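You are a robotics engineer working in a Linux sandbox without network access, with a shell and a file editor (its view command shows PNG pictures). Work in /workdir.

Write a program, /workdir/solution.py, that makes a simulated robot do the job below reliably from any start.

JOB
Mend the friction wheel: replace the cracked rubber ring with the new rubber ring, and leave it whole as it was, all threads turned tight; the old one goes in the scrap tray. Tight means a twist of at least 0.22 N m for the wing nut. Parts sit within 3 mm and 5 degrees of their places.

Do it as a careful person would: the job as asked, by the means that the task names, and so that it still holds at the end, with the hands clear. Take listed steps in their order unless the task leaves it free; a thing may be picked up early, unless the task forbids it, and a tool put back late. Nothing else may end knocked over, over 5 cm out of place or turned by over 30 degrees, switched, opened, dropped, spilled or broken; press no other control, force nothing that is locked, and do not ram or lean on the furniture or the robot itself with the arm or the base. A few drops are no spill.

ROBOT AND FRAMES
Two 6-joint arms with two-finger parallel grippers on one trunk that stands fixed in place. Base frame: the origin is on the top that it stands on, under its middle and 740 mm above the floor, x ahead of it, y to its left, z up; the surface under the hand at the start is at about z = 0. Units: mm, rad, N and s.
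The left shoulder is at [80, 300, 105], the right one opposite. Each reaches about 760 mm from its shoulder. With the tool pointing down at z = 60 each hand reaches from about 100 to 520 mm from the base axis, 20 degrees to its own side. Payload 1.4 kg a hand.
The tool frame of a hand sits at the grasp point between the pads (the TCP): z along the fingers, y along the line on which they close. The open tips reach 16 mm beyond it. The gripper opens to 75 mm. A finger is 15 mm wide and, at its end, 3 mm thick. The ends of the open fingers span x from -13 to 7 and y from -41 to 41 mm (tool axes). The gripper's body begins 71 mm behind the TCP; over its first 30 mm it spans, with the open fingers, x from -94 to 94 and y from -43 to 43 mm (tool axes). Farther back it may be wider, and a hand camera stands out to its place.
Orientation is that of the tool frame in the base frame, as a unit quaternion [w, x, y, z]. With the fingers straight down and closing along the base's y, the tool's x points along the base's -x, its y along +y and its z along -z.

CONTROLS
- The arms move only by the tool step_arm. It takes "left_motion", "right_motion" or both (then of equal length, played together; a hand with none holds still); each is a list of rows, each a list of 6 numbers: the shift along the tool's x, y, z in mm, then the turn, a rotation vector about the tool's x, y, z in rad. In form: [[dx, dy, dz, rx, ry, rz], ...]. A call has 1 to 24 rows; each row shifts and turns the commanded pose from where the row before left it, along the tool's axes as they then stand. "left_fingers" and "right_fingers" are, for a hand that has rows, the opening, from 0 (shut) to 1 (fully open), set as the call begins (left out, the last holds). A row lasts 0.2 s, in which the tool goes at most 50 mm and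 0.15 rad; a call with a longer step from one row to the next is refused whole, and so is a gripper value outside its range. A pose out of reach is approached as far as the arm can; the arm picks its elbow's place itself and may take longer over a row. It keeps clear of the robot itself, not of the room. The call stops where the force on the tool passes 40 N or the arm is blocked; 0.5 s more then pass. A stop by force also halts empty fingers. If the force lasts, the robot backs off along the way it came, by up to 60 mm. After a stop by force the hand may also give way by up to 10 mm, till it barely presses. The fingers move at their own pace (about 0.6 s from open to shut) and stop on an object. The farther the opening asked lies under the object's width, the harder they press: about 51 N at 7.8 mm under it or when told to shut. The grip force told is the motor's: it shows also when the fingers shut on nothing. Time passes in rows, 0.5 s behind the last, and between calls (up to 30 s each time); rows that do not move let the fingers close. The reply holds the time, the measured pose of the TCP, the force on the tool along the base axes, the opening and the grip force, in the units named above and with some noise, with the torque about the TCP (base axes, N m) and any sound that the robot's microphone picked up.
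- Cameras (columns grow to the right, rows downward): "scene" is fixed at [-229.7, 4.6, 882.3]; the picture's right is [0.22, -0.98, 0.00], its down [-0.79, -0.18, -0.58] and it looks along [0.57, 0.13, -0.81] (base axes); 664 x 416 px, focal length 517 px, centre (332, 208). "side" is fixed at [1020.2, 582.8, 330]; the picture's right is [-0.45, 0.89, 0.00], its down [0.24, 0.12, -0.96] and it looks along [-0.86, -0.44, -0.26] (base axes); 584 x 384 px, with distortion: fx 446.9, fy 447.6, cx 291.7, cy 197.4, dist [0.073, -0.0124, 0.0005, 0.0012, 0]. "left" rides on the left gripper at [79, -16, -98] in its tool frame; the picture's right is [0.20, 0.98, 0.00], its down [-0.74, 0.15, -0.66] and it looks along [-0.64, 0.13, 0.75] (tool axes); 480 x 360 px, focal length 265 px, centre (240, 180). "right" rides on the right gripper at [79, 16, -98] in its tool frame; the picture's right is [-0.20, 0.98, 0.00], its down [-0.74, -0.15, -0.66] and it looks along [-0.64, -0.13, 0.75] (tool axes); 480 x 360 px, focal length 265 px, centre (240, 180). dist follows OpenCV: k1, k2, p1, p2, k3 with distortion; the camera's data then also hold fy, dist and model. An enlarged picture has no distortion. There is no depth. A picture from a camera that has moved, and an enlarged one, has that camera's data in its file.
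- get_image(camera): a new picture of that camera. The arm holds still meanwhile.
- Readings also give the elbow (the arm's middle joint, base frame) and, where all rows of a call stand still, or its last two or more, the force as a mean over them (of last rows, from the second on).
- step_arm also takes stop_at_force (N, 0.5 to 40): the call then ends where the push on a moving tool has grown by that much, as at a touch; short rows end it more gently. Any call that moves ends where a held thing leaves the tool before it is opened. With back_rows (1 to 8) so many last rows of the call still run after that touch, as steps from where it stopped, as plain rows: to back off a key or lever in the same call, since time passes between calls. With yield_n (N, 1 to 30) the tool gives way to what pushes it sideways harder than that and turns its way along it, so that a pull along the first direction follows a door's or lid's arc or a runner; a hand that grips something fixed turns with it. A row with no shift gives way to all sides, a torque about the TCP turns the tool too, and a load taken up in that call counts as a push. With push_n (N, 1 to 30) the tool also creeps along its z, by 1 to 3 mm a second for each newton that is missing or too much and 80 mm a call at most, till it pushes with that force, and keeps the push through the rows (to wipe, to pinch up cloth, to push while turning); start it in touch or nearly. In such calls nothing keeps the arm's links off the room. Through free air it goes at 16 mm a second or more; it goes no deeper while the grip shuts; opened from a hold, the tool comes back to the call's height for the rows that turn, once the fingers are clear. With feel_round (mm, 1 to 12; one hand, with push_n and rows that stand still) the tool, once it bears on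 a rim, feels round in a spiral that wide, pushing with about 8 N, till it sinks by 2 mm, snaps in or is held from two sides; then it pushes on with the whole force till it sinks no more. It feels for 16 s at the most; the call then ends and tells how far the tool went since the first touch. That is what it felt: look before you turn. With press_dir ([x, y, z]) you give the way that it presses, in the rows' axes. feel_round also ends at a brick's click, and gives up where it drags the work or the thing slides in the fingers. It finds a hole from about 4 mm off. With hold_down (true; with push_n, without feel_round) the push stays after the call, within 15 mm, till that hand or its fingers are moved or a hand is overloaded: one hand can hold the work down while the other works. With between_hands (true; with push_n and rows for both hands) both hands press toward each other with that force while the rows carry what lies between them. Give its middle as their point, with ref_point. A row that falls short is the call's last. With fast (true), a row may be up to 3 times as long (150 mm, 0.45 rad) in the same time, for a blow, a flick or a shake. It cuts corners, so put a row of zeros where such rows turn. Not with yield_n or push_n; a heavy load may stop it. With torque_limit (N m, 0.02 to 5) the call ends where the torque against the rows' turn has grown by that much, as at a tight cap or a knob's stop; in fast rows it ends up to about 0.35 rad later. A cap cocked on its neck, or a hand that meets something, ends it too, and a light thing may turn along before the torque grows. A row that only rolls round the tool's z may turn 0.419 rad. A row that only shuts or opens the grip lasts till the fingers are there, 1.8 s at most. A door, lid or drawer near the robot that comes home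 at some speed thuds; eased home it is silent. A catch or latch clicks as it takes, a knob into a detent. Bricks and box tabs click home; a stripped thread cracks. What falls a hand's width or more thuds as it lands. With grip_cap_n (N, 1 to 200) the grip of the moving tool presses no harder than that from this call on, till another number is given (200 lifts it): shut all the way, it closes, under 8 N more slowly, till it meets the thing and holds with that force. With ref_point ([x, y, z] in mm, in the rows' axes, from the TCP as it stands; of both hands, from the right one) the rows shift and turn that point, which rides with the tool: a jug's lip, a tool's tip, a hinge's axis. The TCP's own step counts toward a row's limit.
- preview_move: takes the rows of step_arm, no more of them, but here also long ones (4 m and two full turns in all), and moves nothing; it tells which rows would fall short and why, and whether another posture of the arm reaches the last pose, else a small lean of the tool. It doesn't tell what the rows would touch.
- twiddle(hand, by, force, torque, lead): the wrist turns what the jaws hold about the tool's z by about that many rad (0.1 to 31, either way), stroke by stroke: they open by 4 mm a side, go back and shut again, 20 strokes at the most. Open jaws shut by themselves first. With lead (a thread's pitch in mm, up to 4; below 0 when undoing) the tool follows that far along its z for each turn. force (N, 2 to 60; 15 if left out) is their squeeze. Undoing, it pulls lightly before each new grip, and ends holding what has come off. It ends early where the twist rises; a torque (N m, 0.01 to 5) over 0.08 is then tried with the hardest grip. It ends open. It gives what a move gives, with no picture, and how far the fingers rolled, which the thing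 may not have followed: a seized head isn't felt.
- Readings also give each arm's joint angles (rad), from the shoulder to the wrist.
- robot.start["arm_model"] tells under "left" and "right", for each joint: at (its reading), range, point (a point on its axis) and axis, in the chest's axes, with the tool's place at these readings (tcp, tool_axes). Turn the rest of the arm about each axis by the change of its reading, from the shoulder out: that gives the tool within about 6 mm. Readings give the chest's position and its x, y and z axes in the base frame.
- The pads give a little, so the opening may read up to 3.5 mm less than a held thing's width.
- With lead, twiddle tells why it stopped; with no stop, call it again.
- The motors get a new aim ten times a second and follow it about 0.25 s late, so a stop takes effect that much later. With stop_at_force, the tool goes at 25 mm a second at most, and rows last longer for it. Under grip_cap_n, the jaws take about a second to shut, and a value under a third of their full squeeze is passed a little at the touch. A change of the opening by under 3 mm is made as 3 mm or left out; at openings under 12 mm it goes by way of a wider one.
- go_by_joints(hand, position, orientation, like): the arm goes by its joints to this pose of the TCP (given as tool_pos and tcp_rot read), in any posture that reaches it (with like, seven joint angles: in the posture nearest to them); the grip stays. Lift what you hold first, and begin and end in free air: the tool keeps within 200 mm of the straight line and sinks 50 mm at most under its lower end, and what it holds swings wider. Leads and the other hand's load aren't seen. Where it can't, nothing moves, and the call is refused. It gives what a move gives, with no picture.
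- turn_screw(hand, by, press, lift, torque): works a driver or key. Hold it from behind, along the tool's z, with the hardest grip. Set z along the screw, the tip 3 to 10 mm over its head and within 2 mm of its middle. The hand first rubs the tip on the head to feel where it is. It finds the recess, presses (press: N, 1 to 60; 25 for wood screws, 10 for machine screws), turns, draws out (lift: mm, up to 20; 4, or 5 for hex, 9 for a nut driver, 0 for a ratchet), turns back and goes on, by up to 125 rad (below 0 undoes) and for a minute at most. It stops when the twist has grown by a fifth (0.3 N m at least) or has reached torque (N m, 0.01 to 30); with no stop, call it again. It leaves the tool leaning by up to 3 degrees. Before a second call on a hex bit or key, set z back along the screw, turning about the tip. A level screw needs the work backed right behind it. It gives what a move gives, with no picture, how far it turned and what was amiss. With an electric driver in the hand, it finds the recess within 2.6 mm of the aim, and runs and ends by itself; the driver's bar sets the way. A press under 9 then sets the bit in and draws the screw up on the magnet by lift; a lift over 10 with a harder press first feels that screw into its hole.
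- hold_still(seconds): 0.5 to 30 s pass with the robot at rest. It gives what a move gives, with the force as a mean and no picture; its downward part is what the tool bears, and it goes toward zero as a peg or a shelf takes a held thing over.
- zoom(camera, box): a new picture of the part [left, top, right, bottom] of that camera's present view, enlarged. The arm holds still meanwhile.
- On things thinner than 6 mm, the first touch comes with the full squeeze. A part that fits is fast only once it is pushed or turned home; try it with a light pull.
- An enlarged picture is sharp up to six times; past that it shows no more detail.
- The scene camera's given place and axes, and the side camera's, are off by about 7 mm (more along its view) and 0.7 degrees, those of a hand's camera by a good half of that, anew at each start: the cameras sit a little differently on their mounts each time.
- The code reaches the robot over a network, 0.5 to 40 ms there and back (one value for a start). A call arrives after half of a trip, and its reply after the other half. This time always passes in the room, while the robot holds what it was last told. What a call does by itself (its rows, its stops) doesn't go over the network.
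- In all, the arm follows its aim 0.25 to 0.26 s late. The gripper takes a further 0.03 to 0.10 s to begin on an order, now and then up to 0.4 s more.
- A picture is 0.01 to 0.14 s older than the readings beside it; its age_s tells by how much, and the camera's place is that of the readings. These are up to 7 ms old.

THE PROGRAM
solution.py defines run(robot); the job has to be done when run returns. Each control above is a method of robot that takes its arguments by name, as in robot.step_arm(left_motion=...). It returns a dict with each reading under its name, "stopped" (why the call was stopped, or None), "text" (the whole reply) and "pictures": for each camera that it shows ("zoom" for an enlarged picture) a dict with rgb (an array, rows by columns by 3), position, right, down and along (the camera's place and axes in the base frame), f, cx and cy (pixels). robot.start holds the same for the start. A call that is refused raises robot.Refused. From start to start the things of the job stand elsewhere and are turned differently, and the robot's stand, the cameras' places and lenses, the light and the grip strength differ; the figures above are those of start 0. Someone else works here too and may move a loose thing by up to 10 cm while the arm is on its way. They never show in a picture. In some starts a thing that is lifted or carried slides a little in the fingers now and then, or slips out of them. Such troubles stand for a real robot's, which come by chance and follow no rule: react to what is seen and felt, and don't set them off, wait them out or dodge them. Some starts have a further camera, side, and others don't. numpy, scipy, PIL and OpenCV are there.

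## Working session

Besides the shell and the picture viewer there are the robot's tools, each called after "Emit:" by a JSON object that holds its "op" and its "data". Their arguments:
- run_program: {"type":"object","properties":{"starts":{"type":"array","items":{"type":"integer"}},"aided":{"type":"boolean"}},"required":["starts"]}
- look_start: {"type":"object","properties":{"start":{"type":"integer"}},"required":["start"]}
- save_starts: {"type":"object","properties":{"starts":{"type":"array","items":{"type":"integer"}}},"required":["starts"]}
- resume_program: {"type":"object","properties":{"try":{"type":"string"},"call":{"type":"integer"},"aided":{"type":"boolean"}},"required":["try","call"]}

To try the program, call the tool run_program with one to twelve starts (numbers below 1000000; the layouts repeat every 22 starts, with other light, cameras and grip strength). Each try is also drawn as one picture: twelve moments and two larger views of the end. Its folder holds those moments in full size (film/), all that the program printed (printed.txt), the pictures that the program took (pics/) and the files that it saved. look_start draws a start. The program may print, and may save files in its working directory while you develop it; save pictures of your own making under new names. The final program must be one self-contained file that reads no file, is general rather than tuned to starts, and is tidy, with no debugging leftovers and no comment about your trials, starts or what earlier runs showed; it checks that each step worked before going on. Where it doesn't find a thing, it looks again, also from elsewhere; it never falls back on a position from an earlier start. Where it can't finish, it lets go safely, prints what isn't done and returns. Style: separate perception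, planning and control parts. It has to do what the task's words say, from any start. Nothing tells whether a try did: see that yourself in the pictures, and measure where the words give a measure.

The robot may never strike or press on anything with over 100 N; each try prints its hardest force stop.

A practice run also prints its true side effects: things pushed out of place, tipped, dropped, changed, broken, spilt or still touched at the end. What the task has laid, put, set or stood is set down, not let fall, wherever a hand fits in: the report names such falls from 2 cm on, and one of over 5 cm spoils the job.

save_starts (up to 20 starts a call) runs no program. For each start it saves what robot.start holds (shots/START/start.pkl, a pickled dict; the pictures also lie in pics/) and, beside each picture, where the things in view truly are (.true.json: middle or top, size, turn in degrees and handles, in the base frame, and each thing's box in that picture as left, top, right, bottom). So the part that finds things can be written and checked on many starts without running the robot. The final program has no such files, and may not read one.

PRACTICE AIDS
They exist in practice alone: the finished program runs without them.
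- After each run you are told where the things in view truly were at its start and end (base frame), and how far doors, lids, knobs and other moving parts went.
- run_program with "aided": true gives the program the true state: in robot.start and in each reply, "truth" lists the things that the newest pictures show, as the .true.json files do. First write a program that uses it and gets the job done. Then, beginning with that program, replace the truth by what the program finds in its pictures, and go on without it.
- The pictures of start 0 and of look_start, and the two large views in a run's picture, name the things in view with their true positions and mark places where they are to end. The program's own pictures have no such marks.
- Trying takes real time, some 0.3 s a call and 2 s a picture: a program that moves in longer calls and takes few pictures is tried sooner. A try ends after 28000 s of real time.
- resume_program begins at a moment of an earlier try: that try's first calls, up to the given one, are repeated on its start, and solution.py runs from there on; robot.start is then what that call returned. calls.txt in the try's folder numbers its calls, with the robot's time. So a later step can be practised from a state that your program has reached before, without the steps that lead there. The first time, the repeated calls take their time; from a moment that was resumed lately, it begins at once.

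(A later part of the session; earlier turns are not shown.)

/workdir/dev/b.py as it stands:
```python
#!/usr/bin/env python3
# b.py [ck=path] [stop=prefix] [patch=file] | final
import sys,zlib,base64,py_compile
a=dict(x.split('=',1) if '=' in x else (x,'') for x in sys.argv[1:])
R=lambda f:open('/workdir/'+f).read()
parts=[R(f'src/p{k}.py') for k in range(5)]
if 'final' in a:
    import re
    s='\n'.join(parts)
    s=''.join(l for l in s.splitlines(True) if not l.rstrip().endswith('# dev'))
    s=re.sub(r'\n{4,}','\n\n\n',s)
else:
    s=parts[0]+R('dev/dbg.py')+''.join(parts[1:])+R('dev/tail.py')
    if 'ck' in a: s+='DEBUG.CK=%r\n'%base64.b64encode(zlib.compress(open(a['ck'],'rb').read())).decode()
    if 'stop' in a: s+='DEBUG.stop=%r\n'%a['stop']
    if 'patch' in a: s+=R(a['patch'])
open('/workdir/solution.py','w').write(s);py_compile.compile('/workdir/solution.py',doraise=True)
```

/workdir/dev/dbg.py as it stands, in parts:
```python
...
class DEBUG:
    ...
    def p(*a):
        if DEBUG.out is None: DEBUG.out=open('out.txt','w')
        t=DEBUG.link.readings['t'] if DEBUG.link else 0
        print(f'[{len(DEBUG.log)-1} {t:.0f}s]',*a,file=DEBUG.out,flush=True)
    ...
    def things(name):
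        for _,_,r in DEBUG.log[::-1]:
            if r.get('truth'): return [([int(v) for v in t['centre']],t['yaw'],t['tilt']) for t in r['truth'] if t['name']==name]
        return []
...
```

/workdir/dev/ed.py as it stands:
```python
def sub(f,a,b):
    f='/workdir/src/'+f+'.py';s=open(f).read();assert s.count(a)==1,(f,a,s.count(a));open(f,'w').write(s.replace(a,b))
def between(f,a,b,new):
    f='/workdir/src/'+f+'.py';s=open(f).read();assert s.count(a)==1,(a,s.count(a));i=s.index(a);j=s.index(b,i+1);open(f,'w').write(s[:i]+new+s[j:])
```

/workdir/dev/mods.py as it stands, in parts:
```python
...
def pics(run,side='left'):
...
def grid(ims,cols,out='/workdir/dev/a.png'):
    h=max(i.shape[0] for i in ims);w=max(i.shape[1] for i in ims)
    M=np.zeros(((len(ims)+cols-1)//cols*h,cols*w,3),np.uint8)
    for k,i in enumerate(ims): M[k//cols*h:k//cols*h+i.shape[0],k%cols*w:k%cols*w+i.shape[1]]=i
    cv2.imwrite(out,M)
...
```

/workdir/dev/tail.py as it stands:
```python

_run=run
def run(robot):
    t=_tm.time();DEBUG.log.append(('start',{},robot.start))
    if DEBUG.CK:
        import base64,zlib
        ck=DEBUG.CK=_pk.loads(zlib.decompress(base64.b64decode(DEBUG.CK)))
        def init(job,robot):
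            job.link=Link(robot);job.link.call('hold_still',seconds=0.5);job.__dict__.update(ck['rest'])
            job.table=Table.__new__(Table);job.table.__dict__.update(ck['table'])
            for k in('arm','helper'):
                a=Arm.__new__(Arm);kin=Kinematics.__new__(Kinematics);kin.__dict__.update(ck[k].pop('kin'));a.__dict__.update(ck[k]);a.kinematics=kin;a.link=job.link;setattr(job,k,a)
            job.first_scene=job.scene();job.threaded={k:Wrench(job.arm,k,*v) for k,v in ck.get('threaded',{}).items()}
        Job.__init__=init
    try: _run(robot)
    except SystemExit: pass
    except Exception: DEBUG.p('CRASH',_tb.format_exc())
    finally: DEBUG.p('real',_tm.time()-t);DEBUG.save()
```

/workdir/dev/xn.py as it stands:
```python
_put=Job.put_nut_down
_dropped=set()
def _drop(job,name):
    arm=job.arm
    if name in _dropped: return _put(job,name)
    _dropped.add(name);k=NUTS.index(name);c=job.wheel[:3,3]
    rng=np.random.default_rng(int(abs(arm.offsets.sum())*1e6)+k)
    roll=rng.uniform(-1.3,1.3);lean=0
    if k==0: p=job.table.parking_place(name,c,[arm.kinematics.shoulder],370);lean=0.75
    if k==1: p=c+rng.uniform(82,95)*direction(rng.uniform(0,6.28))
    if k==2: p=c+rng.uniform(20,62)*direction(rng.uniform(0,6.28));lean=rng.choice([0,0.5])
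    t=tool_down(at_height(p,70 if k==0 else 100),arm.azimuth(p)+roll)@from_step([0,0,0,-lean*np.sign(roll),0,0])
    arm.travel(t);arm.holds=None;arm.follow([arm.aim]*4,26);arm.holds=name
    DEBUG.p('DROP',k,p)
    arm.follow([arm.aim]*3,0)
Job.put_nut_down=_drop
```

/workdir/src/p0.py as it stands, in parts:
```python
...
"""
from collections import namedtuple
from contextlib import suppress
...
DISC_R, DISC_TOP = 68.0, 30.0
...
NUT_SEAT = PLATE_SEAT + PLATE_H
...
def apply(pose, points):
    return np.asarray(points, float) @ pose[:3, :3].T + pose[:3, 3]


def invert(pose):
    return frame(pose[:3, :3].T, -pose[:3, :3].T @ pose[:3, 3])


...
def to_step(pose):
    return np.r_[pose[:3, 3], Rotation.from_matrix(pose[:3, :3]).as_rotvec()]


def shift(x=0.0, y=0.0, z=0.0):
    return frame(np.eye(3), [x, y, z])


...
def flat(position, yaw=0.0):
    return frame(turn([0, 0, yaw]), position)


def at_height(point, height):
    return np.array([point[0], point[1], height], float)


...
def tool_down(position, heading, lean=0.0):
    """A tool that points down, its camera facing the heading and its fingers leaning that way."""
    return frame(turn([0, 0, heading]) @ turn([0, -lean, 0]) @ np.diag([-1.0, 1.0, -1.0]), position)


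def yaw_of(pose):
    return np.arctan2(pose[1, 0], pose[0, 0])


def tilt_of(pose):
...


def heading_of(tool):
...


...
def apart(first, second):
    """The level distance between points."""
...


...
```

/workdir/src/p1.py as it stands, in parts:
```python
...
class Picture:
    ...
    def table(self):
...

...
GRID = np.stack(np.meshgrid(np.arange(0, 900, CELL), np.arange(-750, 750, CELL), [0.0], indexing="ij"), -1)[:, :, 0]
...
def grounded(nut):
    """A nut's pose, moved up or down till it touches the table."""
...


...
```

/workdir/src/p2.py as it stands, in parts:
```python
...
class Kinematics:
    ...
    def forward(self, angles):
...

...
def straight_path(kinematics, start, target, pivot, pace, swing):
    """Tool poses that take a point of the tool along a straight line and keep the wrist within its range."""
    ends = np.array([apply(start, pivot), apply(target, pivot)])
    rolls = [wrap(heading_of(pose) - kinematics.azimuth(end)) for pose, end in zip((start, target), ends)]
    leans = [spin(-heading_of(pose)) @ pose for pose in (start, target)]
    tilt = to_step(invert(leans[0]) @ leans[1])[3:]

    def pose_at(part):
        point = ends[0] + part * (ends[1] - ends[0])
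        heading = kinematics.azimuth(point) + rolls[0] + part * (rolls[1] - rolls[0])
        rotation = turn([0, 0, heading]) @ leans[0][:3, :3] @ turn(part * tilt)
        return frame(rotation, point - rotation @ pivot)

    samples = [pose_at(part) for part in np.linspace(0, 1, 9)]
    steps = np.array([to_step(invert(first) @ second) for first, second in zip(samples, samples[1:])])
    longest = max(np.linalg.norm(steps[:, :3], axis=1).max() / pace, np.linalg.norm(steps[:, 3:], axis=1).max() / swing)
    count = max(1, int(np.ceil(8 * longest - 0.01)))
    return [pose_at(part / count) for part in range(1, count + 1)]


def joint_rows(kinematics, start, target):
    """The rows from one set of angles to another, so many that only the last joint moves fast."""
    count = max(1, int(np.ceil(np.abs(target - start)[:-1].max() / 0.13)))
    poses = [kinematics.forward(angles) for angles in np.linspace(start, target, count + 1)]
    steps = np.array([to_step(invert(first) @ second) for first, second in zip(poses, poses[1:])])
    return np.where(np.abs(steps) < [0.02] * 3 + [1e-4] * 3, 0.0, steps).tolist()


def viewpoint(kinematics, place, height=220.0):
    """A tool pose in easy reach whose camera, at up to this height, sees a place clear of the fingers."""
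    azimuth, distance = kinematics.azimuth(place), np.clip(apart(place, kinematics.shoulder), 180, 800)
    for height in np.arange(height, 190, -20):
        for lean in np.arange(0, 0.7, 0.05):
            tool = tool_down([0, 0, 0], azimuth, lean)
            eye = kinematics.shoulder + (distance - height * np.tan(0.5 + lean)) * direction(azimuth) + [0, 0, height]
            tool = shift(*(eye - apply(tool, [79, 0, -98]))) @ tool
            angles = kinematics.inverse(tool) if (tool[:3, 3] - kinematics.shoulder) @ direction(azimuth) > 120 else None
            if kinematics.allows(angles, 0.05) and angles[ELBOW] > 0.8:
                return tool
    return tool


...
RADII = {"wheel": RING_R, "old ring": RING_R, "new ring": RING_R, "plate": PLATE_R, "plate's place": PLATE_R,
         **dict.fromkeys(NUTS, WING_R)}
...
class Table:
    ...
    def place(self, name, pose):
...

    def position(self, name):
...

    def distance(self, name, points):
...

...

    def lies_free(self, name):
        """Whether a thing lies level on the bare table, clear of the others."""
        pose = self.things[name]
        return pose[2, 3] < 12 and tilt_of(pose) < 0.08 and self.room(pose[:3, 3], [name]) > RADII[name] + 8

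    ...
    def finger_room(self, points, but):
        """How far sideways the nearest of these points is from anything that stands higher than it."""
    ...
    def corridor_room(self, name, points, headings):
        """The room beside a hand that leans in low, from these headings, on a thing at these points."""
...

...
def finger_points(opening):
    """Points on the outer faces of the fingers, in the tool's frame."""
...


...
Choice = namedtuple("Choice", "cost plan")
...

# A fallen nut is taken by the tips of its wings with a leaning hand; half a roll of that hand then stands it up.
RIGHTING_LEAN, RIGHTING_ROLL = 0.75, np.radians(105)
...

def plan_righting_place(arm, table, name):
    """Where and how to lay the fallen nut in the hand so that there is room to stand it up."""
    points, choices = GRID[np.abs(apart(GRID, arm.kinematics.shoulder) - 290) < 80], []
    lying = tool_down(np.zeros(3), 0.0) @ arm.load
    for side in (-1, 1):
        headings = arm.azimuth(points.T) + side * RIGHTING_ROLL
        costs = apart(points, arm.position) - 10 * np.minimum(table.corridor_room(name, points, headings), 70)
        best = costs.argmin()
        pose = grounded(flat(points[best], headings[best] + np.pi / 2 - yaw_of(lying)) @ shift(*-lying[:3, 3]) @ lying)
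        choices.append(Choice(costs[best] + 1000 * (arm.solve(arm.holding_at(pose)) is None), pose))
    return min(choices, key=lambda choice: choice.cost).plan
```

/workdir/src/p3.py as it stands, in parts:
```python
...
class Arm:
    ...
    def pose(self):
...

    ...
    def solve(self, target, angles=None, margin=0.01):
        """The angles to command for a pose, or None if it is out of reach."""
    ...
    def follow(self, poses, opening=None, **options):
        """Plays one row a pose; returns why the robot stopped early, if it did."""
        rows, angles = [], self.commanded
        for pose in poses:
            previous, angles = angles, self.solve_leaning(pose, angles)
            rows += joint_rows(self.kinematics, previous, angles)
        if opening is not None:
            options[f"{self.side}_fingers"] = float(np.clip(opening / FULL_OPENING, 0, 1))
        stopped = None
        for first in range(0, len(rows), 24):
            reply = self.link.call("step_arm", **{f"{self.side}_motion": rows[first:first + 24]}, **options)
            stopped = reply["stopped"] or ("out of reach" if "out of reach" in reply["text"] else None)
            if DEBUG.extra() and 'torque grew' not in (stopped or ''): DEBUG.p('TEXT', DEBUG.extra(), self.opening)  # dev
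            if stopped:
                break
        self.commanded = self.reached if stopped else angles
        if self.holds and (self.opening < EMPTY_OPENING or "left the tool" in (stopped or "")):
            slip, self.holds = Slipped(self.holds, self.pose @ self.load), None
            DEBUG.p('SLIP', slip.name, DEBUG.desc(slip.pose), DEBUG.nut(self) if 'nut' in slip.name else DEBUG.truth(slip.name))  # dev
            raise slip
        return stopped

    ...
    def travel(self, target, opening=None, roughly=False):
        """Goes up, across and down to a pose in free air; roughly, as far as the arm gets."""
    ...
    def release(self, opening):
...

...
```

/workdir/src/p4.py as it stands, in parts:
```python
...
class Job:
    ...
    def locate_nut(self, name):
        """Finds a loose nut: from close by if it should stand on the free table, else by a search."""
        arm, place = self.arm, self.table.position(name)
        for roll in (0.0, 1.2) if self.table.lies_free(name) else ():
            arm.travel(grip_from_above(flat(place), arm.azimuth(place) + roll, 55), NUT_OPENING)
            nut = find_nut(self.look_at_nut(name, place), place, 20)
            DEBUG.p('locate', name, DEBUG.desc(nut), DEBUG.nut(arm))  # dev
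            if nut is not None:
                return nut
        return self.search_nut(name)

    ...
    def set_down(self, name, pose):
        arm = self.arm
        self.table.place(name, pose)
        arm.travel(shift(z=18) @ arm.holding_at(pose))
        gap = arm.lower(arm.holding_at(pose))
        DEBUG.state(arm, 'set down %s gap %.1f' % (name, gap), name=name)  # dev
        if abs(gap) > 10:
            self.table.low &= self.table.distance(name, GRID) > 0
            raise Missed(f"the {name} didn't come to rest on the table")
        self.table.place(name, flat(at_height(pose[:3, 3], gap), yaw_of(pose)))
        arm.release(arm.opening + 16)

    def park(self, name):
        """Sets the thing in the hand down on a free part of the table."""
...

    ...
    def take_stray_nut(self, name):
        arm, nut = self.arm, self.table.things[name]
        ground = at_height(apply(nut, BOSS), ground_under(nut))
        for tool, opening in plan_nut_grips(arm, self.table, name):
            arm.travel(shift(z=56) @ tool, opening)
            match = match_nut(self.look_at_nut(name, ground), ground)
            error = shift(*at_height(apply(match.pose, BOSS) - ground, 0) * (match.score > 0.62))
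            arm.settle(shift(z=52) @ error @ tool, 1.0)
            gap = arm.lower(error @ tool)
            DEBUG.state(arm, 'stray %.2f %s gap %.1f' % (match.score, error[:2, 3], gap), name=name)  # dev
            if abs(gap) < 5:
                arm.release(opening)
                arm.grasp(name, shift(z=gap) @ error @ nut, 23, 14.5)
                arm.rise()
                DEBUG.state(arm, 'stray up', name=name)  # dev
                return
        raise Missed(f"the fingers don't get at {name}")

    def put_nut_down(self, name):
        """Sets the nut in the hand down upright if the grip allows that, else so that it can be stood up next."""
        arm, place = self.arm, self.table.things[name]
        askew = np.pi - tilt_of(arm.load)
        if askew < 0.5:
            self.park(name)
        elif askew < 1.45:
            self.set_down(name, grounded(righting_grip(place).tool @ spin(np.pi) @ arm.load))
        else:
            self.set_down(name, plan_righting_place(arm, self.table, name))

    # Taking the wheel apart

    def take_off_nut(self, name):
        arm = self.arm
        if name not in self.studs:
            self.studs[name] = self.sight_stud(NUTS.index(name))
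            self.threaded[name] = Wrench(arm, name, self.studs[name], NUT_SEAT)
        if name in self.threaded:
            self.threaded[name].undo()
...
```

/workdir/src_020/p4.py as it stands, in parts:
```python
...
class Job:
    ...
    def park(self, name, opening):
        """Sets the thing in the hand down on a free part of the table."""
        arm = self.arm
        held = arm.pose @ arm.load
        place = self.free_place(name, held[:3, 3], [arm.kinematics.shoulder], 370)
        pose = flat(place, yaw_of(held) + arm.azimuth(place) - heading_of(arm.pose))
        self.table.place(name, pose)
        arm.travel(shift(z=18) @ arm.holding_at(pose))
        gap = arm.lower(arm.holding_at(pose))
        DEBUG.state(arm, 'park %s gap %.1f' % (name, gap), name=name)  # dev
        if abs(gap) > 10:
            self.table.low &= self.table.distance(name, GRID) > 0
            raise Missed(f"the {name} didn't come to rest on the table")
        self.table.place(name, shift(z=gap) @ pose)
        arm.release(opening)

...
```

```bash
cd /workdir; for s in 24 27 29 34; do echo == $s; grep -v "  ~" runs/022_start$s/out.txt | sed -n '/take off nut 1/,$p' | cut -c1-230 | head -34; done; tail -5 runs/022_start29/out.txt
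```

```text
== 24
[30 43s] ===== take off nut 1 (ck 14)
[32 47s] stud [120  26  17  27  23   2] [129  26  26  32  32   2] [-0.1  0.6 -0.2]
[35 49s] wings 45.0 48.917846572574206 ([285, 171, 59], -135.0, 0)
[37 53s] wings 45.0 49.58078826234842 ([285, 171, 59], -135.0, 0)
[66 164s] off at 56.7  o 14.4 F [-0.4 -0.5 -0.1] T 0.01 p [286.5 172.4 100.6] h 90 ([286, 171, 95], 39.0, 0)
[67 164s] refit [ 1.1  0.3  0.1 -0.  -0.   0. ]
[69 170s] DROP 0 [170. 100.   0.]
[70 172s] SLIP nut 1 [174.2 110.1  57.2] yaw -21 tilt 38.3 ([198, 156, 6], -25.0, 119)
[70 172s] MISSED the nut 1 slipped out of the fingers
[73 176s] locate nut 1 None ([198, 156, 6], -25.0, 119)
[76 182s] locate nut 1 None ([198, 156, 6], -25.0, 119)
[80 186s] search nut 1 0.87 0.85 [202.4 166.7  11. ] yaw -25 tilt 119.0 [([265, 95, 59], -135.0, 0), ([340, 116, 59], -135.0, 0), ([198, 156, 6], -25.0, 119)]
[95 207s] stray 0.86 [ 0.7 -0.5] gap 19.0  o 31.7 F [-0.4  0.2  8.8] T 0.02 p [199.8 159.9  35. ] h 20 ([198, 156, 6], -25.0, 119)
[113 228s] stray 0.83 [0.7 0.2] gap 16.3  o 47.2 F [-7.4 -0.8 11.7] T -0.1 p [195.  155.3  32.3] h -68 ([198, 156, 6], -25.0, 119)
[113 228s] MISSED the fingers don't get at nut 1
[117 233s] search nut 1 0.74 0.81 [201.9 168.   11. ] yaw -25 tilt 119.0 [([265, 95, 59], -135.0, 0), ([340, 116, 59], -135.0, 0), ([198, 156, 6], -25.0, 119)]
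[135 254s] stray 0.86 [ 0.7 -2.6] gap 18.7  o 32.2 F [-1.6  1.   8.2] T 0.04 p [199.3 159.7  34.7] h 20 ([198, 156, 6], -25.0, 119)
[156 278s] stray 0.82 [ 1.4 -1.2] gap 15.8  o 47.5 F [-6.2  0.9 13.6] T -0.04 p [194.8 155.7  31.8] h -68 ([198, 156, 6], -25.0, 119)
[156 278s] MISSED the fingers don't get at nut 1
[160 283s] search nut 1 0.71 0.81 [202.6 166.3  11. ] yaw -30 tilt 119.0 [([265, 95, 59], -135.0, 0), ([340, 116, 59], -135.0, 0), ([198, 156, 6], -25.0, 119)]
[179 309s] stray 0.92 [-1.4 -1.2] gap 14.2  o 46.7 F [-8.8  7.3 28.4] T 0.37 p [189.6 156.   30.2] h 107 ([198, 156, 6], -25.0, 119)
[195 330s] stray 0.85 [ 0.9 -0.6] gap 20.2  o 32.0 F [-1.9  1.   8.2] T 0.01 p [199.7 159.9  36.2] h 15 ([198, 156, 6], -25.0, 119)
[215 352s] stray 0.83 [2.1 0.2] gap 15.8  o 47.3 F [-8.3 -0.4 13. ] T -0.14 p [195.3 154.4  31.8] h -73 ([198, 156, 6], -25.0, 119)
[215 352s] MISSED the fingers don't get at nut 1
[219 358s] search nut 1 0.75 0.81 [200.7 167.6  11. ] yaw -25 tilt 119.0 [([265, 95, 59], -135.0, 0), ([340, 116, 59], -135.0, 0), ([198, 156, 6], -25.0, 119)]
[234 378s] stray 0.85 [ 2.1 -1.2] gap 18.4  o 32.1 F [-0.6  0.7 10.3] T 0.01 p [199.6 160.2  34.4] h 20 ([198, 156, 6], -25.0, 119)
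[252 399s] stray 0.83 [ 2.1 -1.2] gap 16.1  o 47.5 F [-7.7  0.  12.7] T -0.06 p [194.9 155.1  32.1] h -68 ([198, 156, 6], -25.0, 119)
[252 399s] MISSED the fingers don't get at nut 1
[256 404s] search nut 1 0.76 0.81 [202.2 166.6  11. ] yaw -30 tilt 119.0 [([265, 95, 59], -135.0, 0), ([340, 116, 59], -135.0, 0), ([198, 156, 6], -25.0, 119)]
[272 426s] stray 0.92 [-0.7 -1.9] gap 16.7  o 47.2 F [-6.9  4.3 15. ] T 0.23 p [191.  155.3  32.7] h 108 ([198, 156, 6], -25.0, 119)
[288 445s] stray 0.85 [ 0.  -1.2] gap 20.0  o 32.0 F [0.4 0.4 5.9] T 0.02 p [198.7 159.   36. ] h 15 ([198, 156, 6], -25.0, 119)
[306 467s] stray 0.83 [ 1.4 -0.5] gap 15.0  o 47.6 F [-5.5 -1.5 10.1] T -0.07 p [195.2 154.2  31. ] h -73 ([198, 156, 6], -25.0, 119)
[306 467s] MISSED the fingers don't get at nut 1
[306 467s] FAILED the fingers don't get at nut 1
== 27
[30 42s] ===== take off nut 1 (ck 14)
[32 45s] stud [111  48  34  28  13  24] [115  48  48  32  32  32] [-1.   0.9 -0.1]
[35 48s] wings 48.00000000000001 50.60556174248296 ([391, 277, 59], -135.0, 0)
[37 51s] wings 45.0 47.69702274264199 ([391, 277, 59], -135.0, 0)
[66 156s] off at 56.2  o 14.5 F [-0.5  0.6 -0.2] T -0.01 p [391.7 276.3  96.1] h 90 ([392, 278, 89], -115.0, 0)
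[67 156s] refit [ 2.  -0.1 -0.6  0.   0.3 -0. ]
[69 162s] DROP 0 [275. 260.   0.]
[70 163s] SLIP nut 1 [270.1 267.4  52.1] yaw 53 tilt 31.0 ([259, 288, 7], -168.0, 99)
[70 163s] MISSED the nut 1 slipped out of the fingers
[73 168s] locate nut 1 None ([259, 288, 7], -168.0, 99)
[76 174s] locate nut 1 None ([259, 288, 7], -168.0, 99)
[80 178s] search nut 1 0.92 0.88 [260.3 277.7   8.2] yaw -170 tilt 99.0 [([371, 202, 59], -135.0, 0), ([447, 222, 59], -135.0, 0), ([259, 288, 7], -168.0, 99)]
[98 202s] stray 0.90 [ 0.3 -1.2] gap 10.2  o 49.9 F [ 0.5  1.3 11. ] T -0.17 p [257.3 296.1  25.2] h 101 ([259, 288, 7], -168.0, 99)
[122 231s] stray 0.90 [1.6 1.8] gap -1.4  o 47.0 F [ 0.6 -1.6 12.1] T 0.0 p [260.  294.5  14.6] h -79 ([259, 288, 7], -168.0, 99)
[125 236s] stray up  o 34.2 F [-0.5 -0.5 -1.4] T -0.01 p [258.4 295.   87.5] h -79 ([259, 288, 80], -168.0, 99)
[135 245s] set down nut 1 gap -1.3  o 34.2 F [ 1.5 -1.5  9.8] T 0.01 p [267.6 309.9  14.7] h -79 ([268, 303, 7], -164.0, 99)
[139 252s] locate nut 1 None ([268, 303, 7], -164.0, 99)
[142 258s] locate nut 1 None ([268, 303, 7], -164.0, 99)
[146 262s] search nut 1 0.93 0.88 [269.1 294.9   8.2] yaw -165 tilt 99.0 [([371, 202, 59], -135.0, 0), ([447, 222, 59], -135.0, 0), ([268, 303, 7], -164.0, 99)]
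[164 287s] stray 0.90 [ 1.2 -3.3] gap 10.4  o 49.6 F [ 0.1  0.4 11.4] T -0.21 p [265.5 311.1  25.4] h 102 ([268, 303, 7], -164.0, 99)
[190 318s] stray 0.90 [1.7 0.4] gap -1.6  o 49.6 F [-0.3 -0.5  9.7] T 0.04 p [266.8 309.9  14.4] h -78 ([268, 303, 7], -164.0, 99)
[193 323s] stray up  o 34.5 F [-0.7  0.8 -0.2] T -0.04 p [267.  309.6  89.2] h -78 ([268, 302, 81], -161.0, 98)
[203 332s] set down nut 1 gap -1.4  o 34.5 F [-0.9 -0.6  9.1] T 0.0 p [263.7 323.7  14.7] h -79 ([265, 316, 7], -158.0, 98)
[208 339s] search nut 1 0.94 0.89 [267.4 308.4   8.2] yaw -155 tilt 99.0 [([371, 202, 59], -135.0, 0), ([447, 222, 59], -135.0, 0), ([264, 316, 7], -158.0, 99)]
[226 363s] stray 0.91 [ 0.7 -3.3] gap 10.6  o 50.5 F [-2.6  1.1 13. ] T -0.16 p [259.9 323.3  25.6] h 109 ([264, 316, 7], -158.0, 99)
[250 393s] stray 0.90 [1.9 0.4] gap -1.1  o 47.6 F [ 0.7 -0.2  9.6] T 0.01 p [263.2 322.8  14.9] h -71 ([264, 316, 7], -158.0, 99)
[253 397s] stray up  o 34.5 F [ 0.6 -0.3 -0.9] T 0.01 p [262.7 323.4  89.5] h -72 ([264, 316, 82], -157.0, 99)
[263 406s] set down nut 1 gap -1.3  o 34.5 F [ 0.6 -1.3 10.4] T 0.03 p [265.1 339.1  14.7] h -79 ([266, 332, 7], -160.0, 99)
[268 413s] search nut 1 0.95 0.89 [267.9 322.4   8.2] yaw -160 tilt 99.0 [([371, 202, 59], -135.0, 0), ([447, 222, 59], -135.0, 0), ([266, 332, 7], -160.0, 99)]
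[285 437s] stray 0.91 [ 2.1 -1.9] gap 10.9  o 49.9 F [-0.8  1.4 11.7] T -0.21 p [263.2 339.5  25.9] h 99 ([266, 332, 7], -160.0, 99)
[307 464s] stray 0.90 [1.9 1.1] gap -1.1  o 47.0 F [-0.6 -0.9  7.3] T 0.0 p [265.1 337.8  14.9] h -80 ([266, 332, 7], -160.0, 99)
[310 469s] stray up  o 34.5 F [ 0.1  0.3 -0.8] T 0.0 p [266.4 338.6  89.3] h -80 ([267, 332, 82], -158.0, 98)
[320 478s] set down nut 1 gap -1.2  o 34.5 F [ 0.1 -1.5 10.4] T 0.0 p [264.8 353.5  14.7] h -79 ([266, 347, 7], -152.0, 99)
[325 484s] search nut 1 0.96 0.89 [268.7 338.4   8.2] yaw -155 tilt 99.0 [([371, 202, 59], -135.0, 0), ([447, 222, 59], -135.0, 0), ([266, 347, 7], -152.0, 99)]
== 29
[30 42s] ===== take off nut 1 (ck 14)
[32 46s] stud [132  48  29  26  13  10] [136  48  47  32  32  16] [-1.   0.9  0.1]
[35 48s] wings 45.0 49.62144895563176 ([391, 206, 59], -135.0, 0)
[37 52s] wings 48.00000000000001 47.40619517954349 ([391, 206, 59], -135.0, 0)
[66 148s] off at 56.2  o 14.4 F [ 0.5 -0.6 -0.1] T -0.03 p [392.1 210.7  96.5] h 90 ([392, 207, 91], -127.0, 0)
[67 148s] refit [ 1.6  0.1  0.8 -0.   0.4  0. ]
[67 148s] FAILED row 21 steps farther than a row can; nothing moved
[86 171s] real 368.74232959747314
== 34
[30 41s] ===== take off nut 1 (ck 14)
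[32 45s] stud [139  48  28  25  19  28] [142  48  48  32  32  32] [-0.9 -0.4 -0. ]
[35 47s] wings 48.00000000000001 49.254687661839995 ([391, 277, 59], -135.0, 0)
[37 50s] wings 45.0 49.12713985604387 ([391, 277, 59], -135.0, 0)
[66 147s] off at 56.2  o 14.3 F [ 0.1  0.2 -0.5] T 0.0 p [390.  276.8  96.1] h 90 ([390, 277, 89], -116.0, 0)
[67 147s] refit [ 0.2  0.1 -1.   0.   0.2  0. ]
[70 157s] DROP 0 [295. 160.   0.]
[71 158s] SLIP nut 1 [285.1 157.5  52.9] yaw -93 tilt 29.4 ([265, 163, 7], 78.0, 99)
[71 158s] MISSED the nut 1 slipped out of the fingers
[74 163s] locate nut 1 None ([265, 163, 7], 78.0, 99)
[77 169s] locate nut 1 None ([265, 163, 7], 78.0, 99)
[81 173s] search nut 1 0.93 0.90 [273.1 164.1  11. ] yaw -95 tilt 119.0 [([371, 202, 59], -135.0, 0), ([447, 222, 59], -135.0, 0), ([265, 163, 7], 78.0, 99)]
[101 196s] stray 0.86 [1.7 1.2] gap 0.1  o 47.5 F [0.7 0.  8.2] T -0.01 p [261.4 166.1  16.1] h 29 ([265, 163, 7], 78.0, 99)
[104 201s] stray up  o 34.0 F [-0.1  0.4 -0.6] T 0.0 p [259.3 167.6  88.6] h 29 ([263, 165, 79], 78.0, 99)
[114 213s] set down nut 1 gap -0.8  o 34.0 F [-0.6 -0.5  9.1] T 0.01 p [247.1 213.   15.3] h -78 ([246, 209, 7], -20.0, 99)
[118 220s] locate nut 1 None ([246, 209, 7], -20.0, 99)
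[121 225s] locate nut 1 None ([246, 209, 7], -20.0, 99)
[125 230s] search nut 1 0.90 0.81 [241.6 201.5   8.2] yaw 160 tilt 99.0 [([371, 202, 59], -135.0, 0), ([447, 222, 59], -135.0, 0), ([246, 209, 7], -20.0, 99)]
[142 253s] stray 0.90 [-1.4 -4. ] gap 11.0  o 49.6 F [ 1.4 -0.6  9.9] T -0.2 p [247.2 216.4  26. ] h 94 ([246, 209, 7], -20.0, 99)
[164 280s] stray 0.86 [ 1.6 -1. ] gap -1.1  o 49.8 F [-0.2 -0.6  9.7] T 0.02 p [248.4 214.8  14.9] h -86 ([246, 209, 7], -20.0, 99)
[167 285s] stray up  o 34.2 F [-0.4  0.  -0.4] T 0.0 p [249.1 215.6  89.9] h -86 ([247, 208, 81], -20.0, 99)
[177 294s] set down nut 1 gap -0.8  o 34.2 F [-0.6 -0.5  9.1] T 0.0 p [252.  225.   15.2] h -79 ([251, 218, 7], -10.0, 99)
[181 301s] locate nut 1 None ([251, 218, 7], -11.0, 99)
[184 307s] locate nut 1 None ([251, 218, 7], -11.0, 99)
[188 311s] search nut 1 0.91 0.81 [248.2 211.1   8.2] yaw 170 tilt 99.0 [([371, 202, 59], -135.0, 0), ([447, 222, 59], -135.0, 0), ([251, 218, 7], -11.0, 99)]
[205 335s] stray 0.92 [-1.  -4.7] gap 10.1  o 49.8 F [ 1.2  2.2 10.5] T -0.18 p [251.7 225.9  25.1] h 102 ([251, 218, 7], -11.0, 99)
[227 362s] stray 0.86 [ 1.9 -1. ] gap -0.9  o 46.8 F [-0.5 -1.7 10.1] T 0.04 p [252.3 225.4  15.1] h -79 ([251, 218, 7], -11.0, 99)
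[230 366s] stray up  o 34.2 F [ 1.5 -2.2 -0.3] T 0.04 p [252.8 227.3  89.5] h -80 ([252, 219, 81], -10.0, 98)
[240 375s] set down nut 1 gap -0.8  o 34.2 F [ 0.7 -1.2  9.9] T 0.01 p [256.7 235.9  15. ] h -79 ([256, 228, 7], -8.0, 99)
[244 382s] locate nut 1 None ([256, 228, 7], -8.0, 99)
[247 387s] locate nut 1 None ([256, 228, 7], -8.0, 99)
[251 392s] search nut 1 0.92 0.81 [254.1 220.3   8.2] yaw 175 tilt 99.0 [([371, 202, 59], -135.0, 0), ([447, 222, 59], -135.0, 0), ([256, 228, 7], -8.0, 99)]
[268 415s] stray 0.91 [-0.9 -4.1] gap 10.5  o 49.8 F [ 0.3  0.9 11.2] T -0.2 p [255.5 236.8  25.5] h 103 ([256, 228, 7], -8.0, 99)
[290 441s] stray 0.86 [ 2.1 -1. ] gap -0.7  o 49.8 F [ 0.4 -0.5  8.9] T 0.02 p [257.8 234.5  15.3] h -77 ([256, 228, 7], -8.0, 99)
[65 147s]   ~stroke 55.5  o 14.4 F [-0.2 -0.8 -0.2] T -0.03 p [-1.5 -1.2  9.6] h 89 ([391, 207, 77], -127.0, 0)
[66 148s] off at 56.2  o 14.4 F [ 0.5 -0.6 -0.1] T -0.03 p [392.1 210.7  96.5] h 90 ([392, 207, 91], -127.0, 0)
[67 148s] refit [ 1.6  0.1  0.8 -0.   0.4  0. ]
[67 148s] FAILED row 21 steps farther than a row can; nothing moved
[86 171s] real 368.74232959747314
```

```bash
cd /workdir; cat > dev/t_a.py <<'E'
exec(open('/workdir/dev/mods.py').read())
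for run,a,b in (('022_start27',92,99),('022_start34',138,143),('022_start24',90,96)):
    L=pickle.load(open(f'runs/{run}/log.pkl','rb'))
    for i in range(a,b):
        r=L[i][2];print(i,r['left_tool_pos'],r['left_contact_force'],r['left_wrist_torque'],np.round(r['left_joint angles'],2))
ims=[]
for run,ids in (('022_start24',(79,80,83)),('022_start27',(79,80,83,84)),('022_start34',(128,129))):
    P={p.index:p for p in pics(run)}
    print(run,[i for i in P if 70<i<135])
    ims+=[P[i].rgb[...,::-1] for i in ids if i in P]
grid(ims,3)
E
python dev/t_a.py
```

```text
92 [259.1, 295.3, 44.1] [0.5, 0.6, 1.2] [0.0, 0.04, -0.02] [-0.68  0.17  0.    2.36  1.05  0.91  0.9 ]
93 [258.9, 295.6, 40.6] [-0.2, 0.4, 1.0] [-0.02, 0.03, -0.02] [-0.69  0.18  0.    2.37  1.03  0.91  0.89]
94 [259.6, 296.5, 36.3] [0.5, -0.4, -0.2] [0.0, -0.01, 0.01] [-0.69  0.2   0.    2.37  1.01  0.91  0.89]
95 [259.3, 295.8, 32.5] [0.4, 0.5, 0.7] [0.01, 0.0, -0.02] [-0.68  0.2   0.    2.38  1.    0.91  0.9 ]
96 [259.2, 295.1, 29.2] [0.5, 0.6, 3.4] [0.41, 0.21, -0.13] [-0.68  0.21  0.    2.39  0.98  0.91  0.9 ]
97 [258.8, 295.8, 29.0] [-0.5, -1.5, 5.7] [0.55, 0.3, -0.08] [-0.69  0.21  0.    2.39  0.98  0.91  0.9 ]
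98 [259.2, 295.4, 28.8] [0.5, 1.3, 11.0] [1.12, 0.48, -0.17] [-0.68  0.22  0.    2.39  0.98  0.91  0.9 ]
138 [252.0, 218.5, 32.4] [0.3, -0.1, -0.2] [0.01, 0.02, 0.03] [-0.24  0.27  0.    2.28  1.06  0.95  0.9 ]
139 [251.6, 218.1, 28.6] [0.5, -0.2, 0.5] [0.01, -0.03, -0.02] [-0.24  0.28  0.    2.28  1.04  0.95  0.9 ]
140 [251.8, 218.7, 26.6] [0.5, -1.3, 5.3] [0.63, -0.11, -0.17] [-0.24  0.29  0.    2.29  1.03  0.95  0.9 ]
141 [251.7, 218.4, 26.3] [1.2, 1.1, 7.8] [0.84, -0.09, -0.19] [-0.24  0.29  0.    2.29  1.03  0.95  0.9 ]
142 [251.8, 218.6, 26.2] [1.4, -0.6, 9.9] [1.09, -0.15, -0.2] [-0.24  0.29  0.    2.29  1.03  0.95  0.9 ]
90 [199.7, 160.1, 46.0] [1.1, -0.6, 0.7] [0.04, 0.01, 0.04] [ 0.72 -0.05  0.    2.2   1.02  1.56  0.28]
91 [199.1, 160.0, 42.5] [0.0, 0.2, 0.6] [0.04, 0.02, -0.01] [ 0.72 -0.05  0.    2.21  1.    1.56  0.28]
92 [200.0, 159.5, 39.0] [-0.6, 0.0, 0.8] [-0.02, 0.03, -0.02] [ 0.72 -0.04  0.    2.22  0.99  1.56  0.28]
93 [199.0, 159.9, 35.3] [0.6, -0.5, 0.9] [0.02, -0.03, -0.02] [ 0.72 -0.04  0.    2.23  0.97  1.56  0.28]
94 [199.5, 160.2, 35.0] [-1.2, 0.3, 5.6] [0.06, -0.22, 0.05] [ 0.72 -0.03  0.    2.23  0.97  1.56  0.28]
95 [199.3, 160.0, 34.9] [-0.4, 0.2, 8.8] [0.01, -0.32, 0.02] [ 0.72 -0.03  0.    2.23  0.97  1.56  0.28]
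022_start24 [73, 76, 79, 80, 82, 98, 116, 117, 119]
022_start27 [73, 76, 79, 80, 82, 102]
022_start34 [74, 77, 80, 81, 83, 118, 121, 124, 125, 127]
```

View /workdir/dev/a.png

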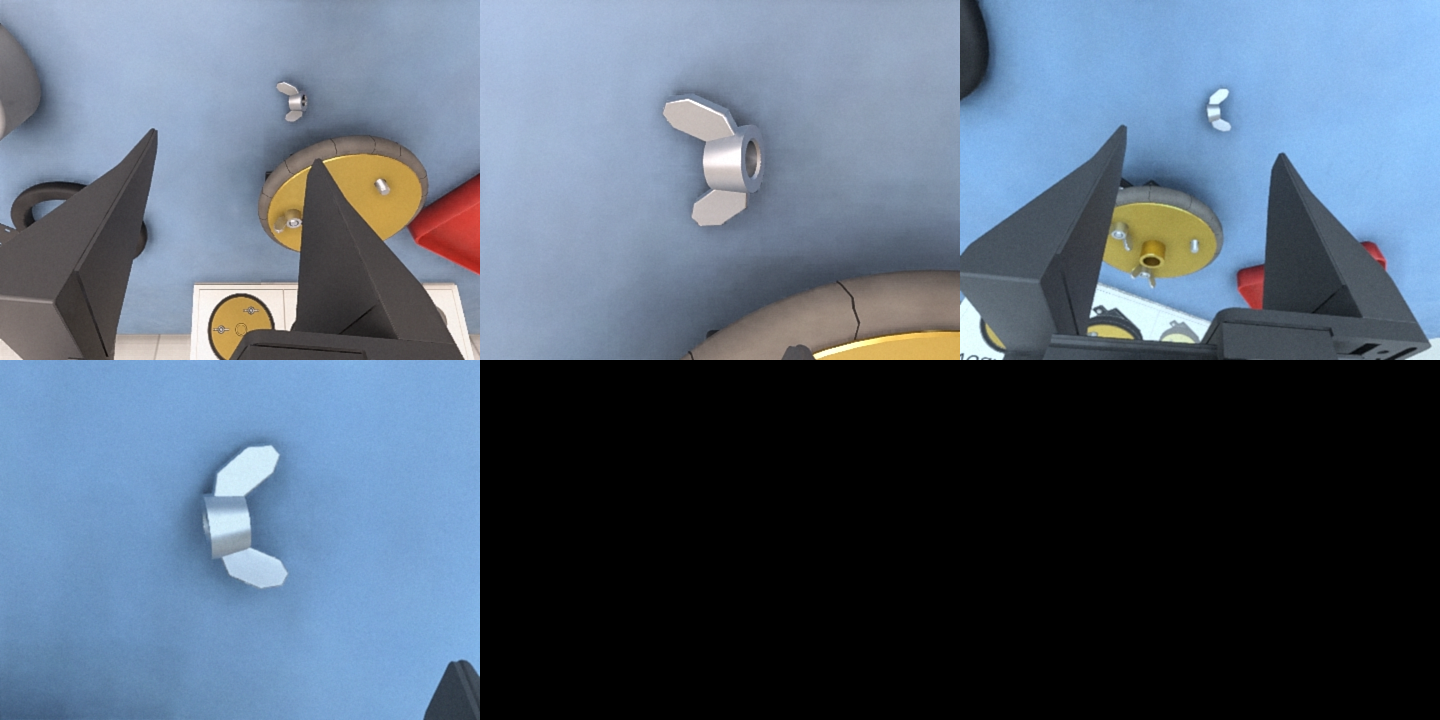

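View /workdir/runs/022_start27/film.png

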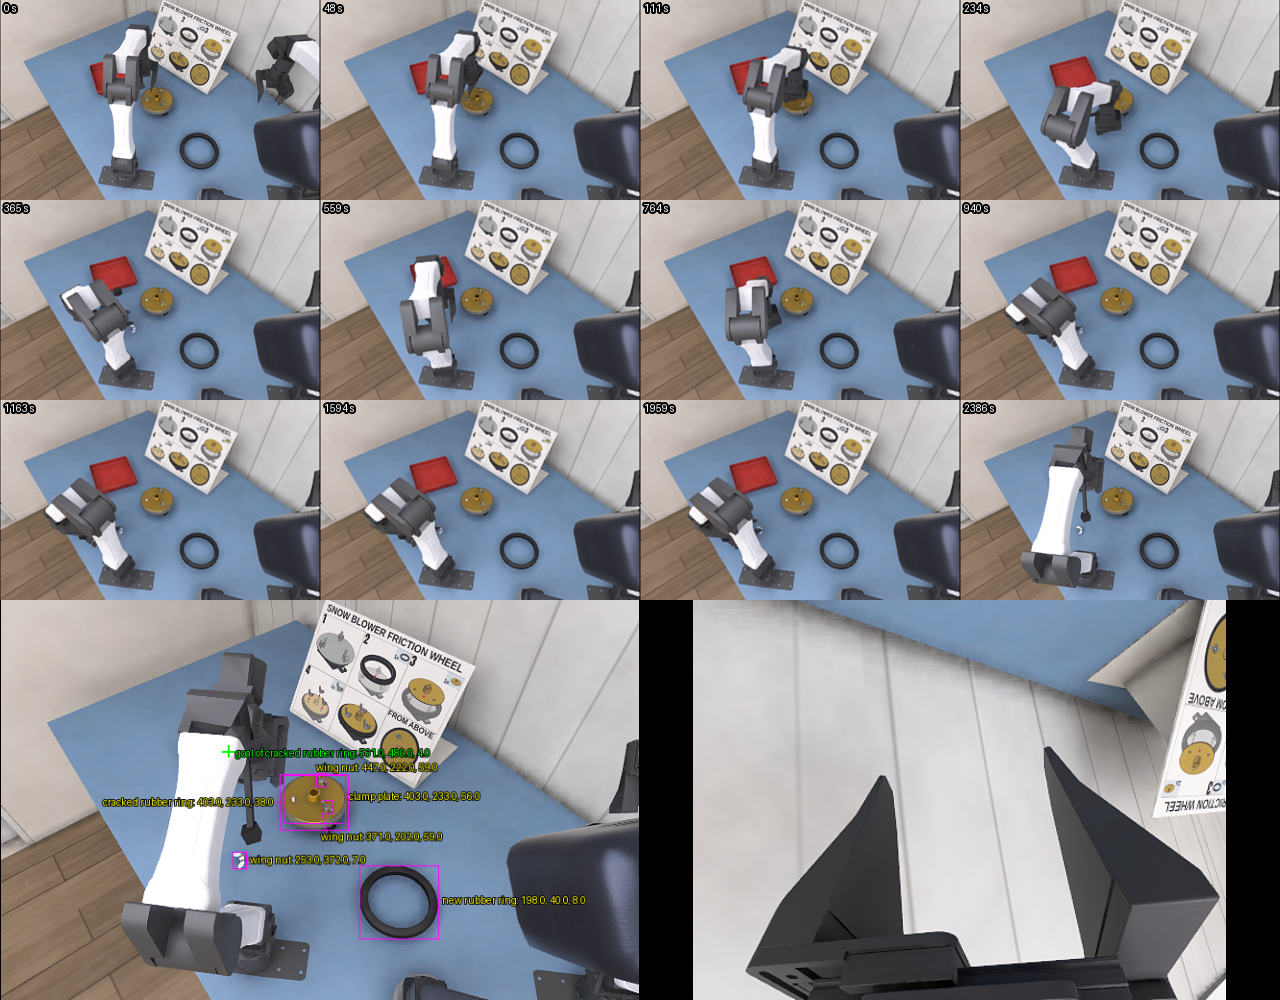

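```bash
cd /workdir; python - <<'E'
exec(open('/workdir/dev/ed.py').read())
between('p2','def joint_rows(','def viewpoint(','''def joint_rows(kinematics, start, target, fast):
    """The rows from one set of angles to another, so many that none is too long and only the last joint moves fast."""
    longest = np.array([49, 0.148]) * (3 if fast else 1)
    for number in count(max(1, int(np.ceil(np.abs(target - start)[:-1].max() / 0.13)))):
        poses = [kinematics.forward(angles) for angles in np.linspace(start, target, number + 1)]
        steps = np.array([to_step(invert(first) @ second) for first, second in zip(poses, poses[1:])])
        if np.all(np.linalg.norm(steps.reshape(-1, 2, 3), axis=2) < longest):
            return np.where(np.abs(steps) < [0.02] * 3 + [1e-4] * 3, 0.0, steps).tolist()


'''.replace('for number in count(','for count in itertools.count(').replace('number + 1','count + 1'))
sub('p0','from collections import','import itertools\nfrom collections import')
sub('p3','joint_rows(self.kinematics, previous, angles)','joint_rows(self.kinematics, previous, angles, options.get("fast"))')
between('p2','# A fallen nut is taken by','def plan_righting_place(','''# A fallen nut is taken by the tips of its wings with a leaning hand, which then rolls half round to stand it up.
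RIGHTING_LEANS, RIGHTING_ROLL = (-0.6, 0.8), np.radians(105)
BOSS, WING_TIPS = np.array([0, 0, 8.0]), np.array([0, 0, 15.7])
NutGrip = namedtuple("NutGrip", "tool opening")


def ground_under(nut):
    return NUT_SEAT if nut[2, 3] > DISC_TOP else 0.0


def nut_grip(nut, quarter, lean):
    """The grip with the fingertips on the ground; even quarter turns close on the boss, odd ones on the wings' tips."""
    middle, opening = ((BOSS, 32.0), (WING_TIPS, 48.0))[quarter % 2]
    tool = tool_down(apply(nut, middle), yaw_of(nut) + quarter * np.pi / 2, lean) @ shift(x=-6 * lean)
    spare = apply(tool, finger_points(opening))[:, 2].min() - ground_under(nut)
    return NutGrip(tool @ shift(z=spare / np.cos(lean)), opening)


def righting_tools(nut):
    """The tool's poses as it takes a fallen nut and as it stands it up."""
    tool = nut_grip(nut, 3, RIGHTING_LEANS[0]).tool
    return tool, tool_down(at_height(tool[:3, 3], 22), heading_of(tool) + np.pi, RIGHTING_LEANS[1])


def can_right(arm, table, name):
    nut = table.things[name]
    tools = righting_tools(nut)
    return (all(arm.solve(shift(z=rise) @ tool) is not None for tool in tools for rise in (-5, 80))
            and table.corridor_room(name, nut[:3, 3], heading_of(tools[0])) > 35)


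def plan_nut_grips(arm, table, name):
    """The few best grips on a stray nut."""
    nut, choices = table.things[name], []
    fallen = tilt_of(nut) > 1
    for quarter, lean in itertools.product(range(4), (0.0, 0.3, 0.6)):
        grip = nut_grip(nut, quarter, lean)
        room = table.finger_room(apply(grip.tool, finger_points(grip.opening)), name)
        if all(arm.solve(shift(z=rise) @ grip.tool, margin=0.08) is not None for rise in (-5, 56)):
            choices.append(Choice(8 * lean + 3 * (quarter % 2 != fallen) - min(room, 6), grip))
    grips = [choice.plan for choice in sorted(choices, key=lambda choice: choice.cost)[:4]]
    return [nut_grip(nut, 3, RIGHTING_LEANS[0])] if fallen and can_right(arm, table, name) else grips


''')
between('p4','    def put_nut_down(','    # Taking the wheel apart','''    def put_nut_down(self, name):
        """Sets the nut in the hand down upright if the grip allows that, else so that it can be stood up next."""
        arm, lying = self.arm, self.table.things[name]
        if tilt_of(lying) < 1:
            self.park(name)
        elif arm.load[0, 2] < -0.7 and arm.load[2, 2] < 0:
            self.set_down(name, grounded(righting_tools(lying)[1] @ arm.load))
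        else:
            self.set_down(name, plan_righting_place(arm, self.table, name))

''')
sub('p4','''        arm = self.arm
        self.table.place(name, pose)
        arm.travel(shift(z=18)''','''        arm = self.arm
        arm.travel(shift(z=18)''')
sub('p4','''            self.table.low &= self.table.distance(name, GRID) > 0
''','''            self.table.low &= apart(GRID, pose[:3, 3]) > RADII[name]
''')
sub('p4','''        self.table.place(name, flat(at_height(pose[:3, 3], gap), yaw_of(pose)))''','''        self.table.place(name, shift(z=gap) @ pose)''')
sub('p4','for roll in (0.0, 1.2) if self.table.lies_free(name) else ():','for roll in (0.0, 1.2) if self.table.lies_free(name, 0.8) else ():')
sub('p2','''    def lies_free(self, name):''','''    def lies_free(self, name, tilt=0.08):''')
sub('p2','tilt_of(pose) < 0.08 and self.room','tilt_of(pose) < tilt and self.room')
sub('p4','''        arm, place = self.arm, self.table.position(name)
        for roll in''','''        arm, place = self.arm, at_height(self.table.position(name), 0)
        for roll in''')
E
grep -v "  ~" runs/022_start34/out.txt | sed -n '/take off nut 2/,$p' | cut -c1-200 | head -14; grep -h "park nut\|locate nut" runs/020*/out.txt | cut -c1-150 | awk '{print $5,$6,$7,$8,$9}' | head -24
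```

```text
[431 617s] ===== take off nut 2 (ck 13)
[433 623s] stud [126  25  10  15  28   0] [126  25  25  24  32   0] [-0.6  0.5  0.2]
[436 626s] wings 45.0 49.27449613760976 ([371, 202, 59], -135.0, 0)
[438 629s] wings 45.0 49.12787799158704 ([371, 202, 59], -135.0, 0)
[467 726s] off at 56.2  o 14.5 F [ 0.1 -0.8  0. ] T 0.03 p [369.2 203.7  96.5] h 89 ([369, 202, 90], -129.0, 1)
[468 726s] refit [-1.   0.1  0.1  0.   0.5  0. ]
[470 733s] DROP 1 [344.1 161.    0. ]
[471 734s] SLIP nut 2 [342.9 162.7  79.2] yaw -77 tilt 1.2 ([313, 178, 7], 35.0, 99)
[471 734s] MISSED the nut 2 slipped out of the fingers
[474 736s] search nut 2 0.95 0.89 [318.3 171.6   8.2] yaw -150 tilt 99.0 [([313, 178, 7], 35.0, 99), ([447, 222, 59], -135.0, 0), ([244, 201, 10], 75.0, 0)]
[492 760s] stray 0.87 [ 0.4 -0.9] gap 14.3  o 31.9 F [ 0.1 -0.1  5.9] T 0.01 p [314.7 177.4  30.3] h 56 ([313, 178, 7], 35.0, 99)
[512 782s] stray 0.88 [ 0.2 -2.2] gap 10.9  o 47.7 F [-4.4 -2.5 11.2] T 0.01 p [308.  182.4  26.9] h -34 ([313, 178, 7], 35.0, 99)
[512 782s] MISSED the fingers don't get at nut 2
[516 786s] search nut 2 0.90 0.88 [318.6 171.4  11. ] yaw -150 tilt 119.0 [([313, 178, 7], 35.0, 99), ([447, 222, 59], -135.0, 0), ([244, 201, 10], 75.0, 0)]
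1 gap 4.2 o 14.4
1 [228. -8.9 5.5] yaw
2 gap -3.5 o 14.4
2 [258.9 390.6 -0.5] yaw
3 gap -2.7 o 14.4
3 [323.5 435.1 -0.1] yaw
1 [228.1 -9. 5.7] yaw
2 [258.8 390.3 0.1] yaw
3 [324.1 434.8 0.4] yaw
1 gap -0.5 o 14.3
1 [388.3 363.9 2.2] yaw
2 gap 1.6 o 14.3
2 [292.5 161.2 2.1] yaw
3 gap 1.4 o 14.3
3 [332.7 100.2 3.2] yaw
1 [387.9 363.1 3. ]
2 [291.9 160.7 2.4] yaw
3 [332.5 100.9 3.9] yaw
1 gap 2.2 o 14.5
1 [424.2 254.3 3.8] yaw
2 gap 2.6 o 14.5
2 [278.6 40.2 4.8] yaw
3 gap 3.8 o 14.5
3 [223.5 -9.4 6.4] yaw
```

```bash
cd /workdir; python - <<'E'
exec(open('/workdir/dev/ed.py').read())
sub('p4','''        self.table.place(name, shift(z=gap) @ pose)''','''        self.table.place(name, flat(at_height(pose[:3, 3], gap), yaw_of(pose)))''')
sub('p4','lies_free(name, 0.8) else ():','lies_free(name) else ():')
sub('p2','''    def lies_free(self, name, tilt=0.08):''','''    def lies_free(self, name):''')
sub('p2','tilt_of(pose) < tilt and self.room','tilt_of(pose) < 0.08 and self.room')
sub('p4','''        arm, place = self.arm, at_height(self.table.position(name), 0)
        for roll in''','''        arm, place = self.arm, self.table.position(name)
        for roll in''')
sub('p4','''            if abs(gap) < 5:
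                arm.release(opening)''','''            if abs(gap) < 7:
                arm.release(opening)''')
E
cat >> dev/xn.py <<'E'
_att=Job.attempt
Job.attempt=lambda job,step:_att(job,step,3)
E
sed -i 's/lean=0.75$/lean=0.6/' dev/xn.py
python dev/b.py stop="take off the clamp" patch=dev/xn.py
```

```text
(no output)
```

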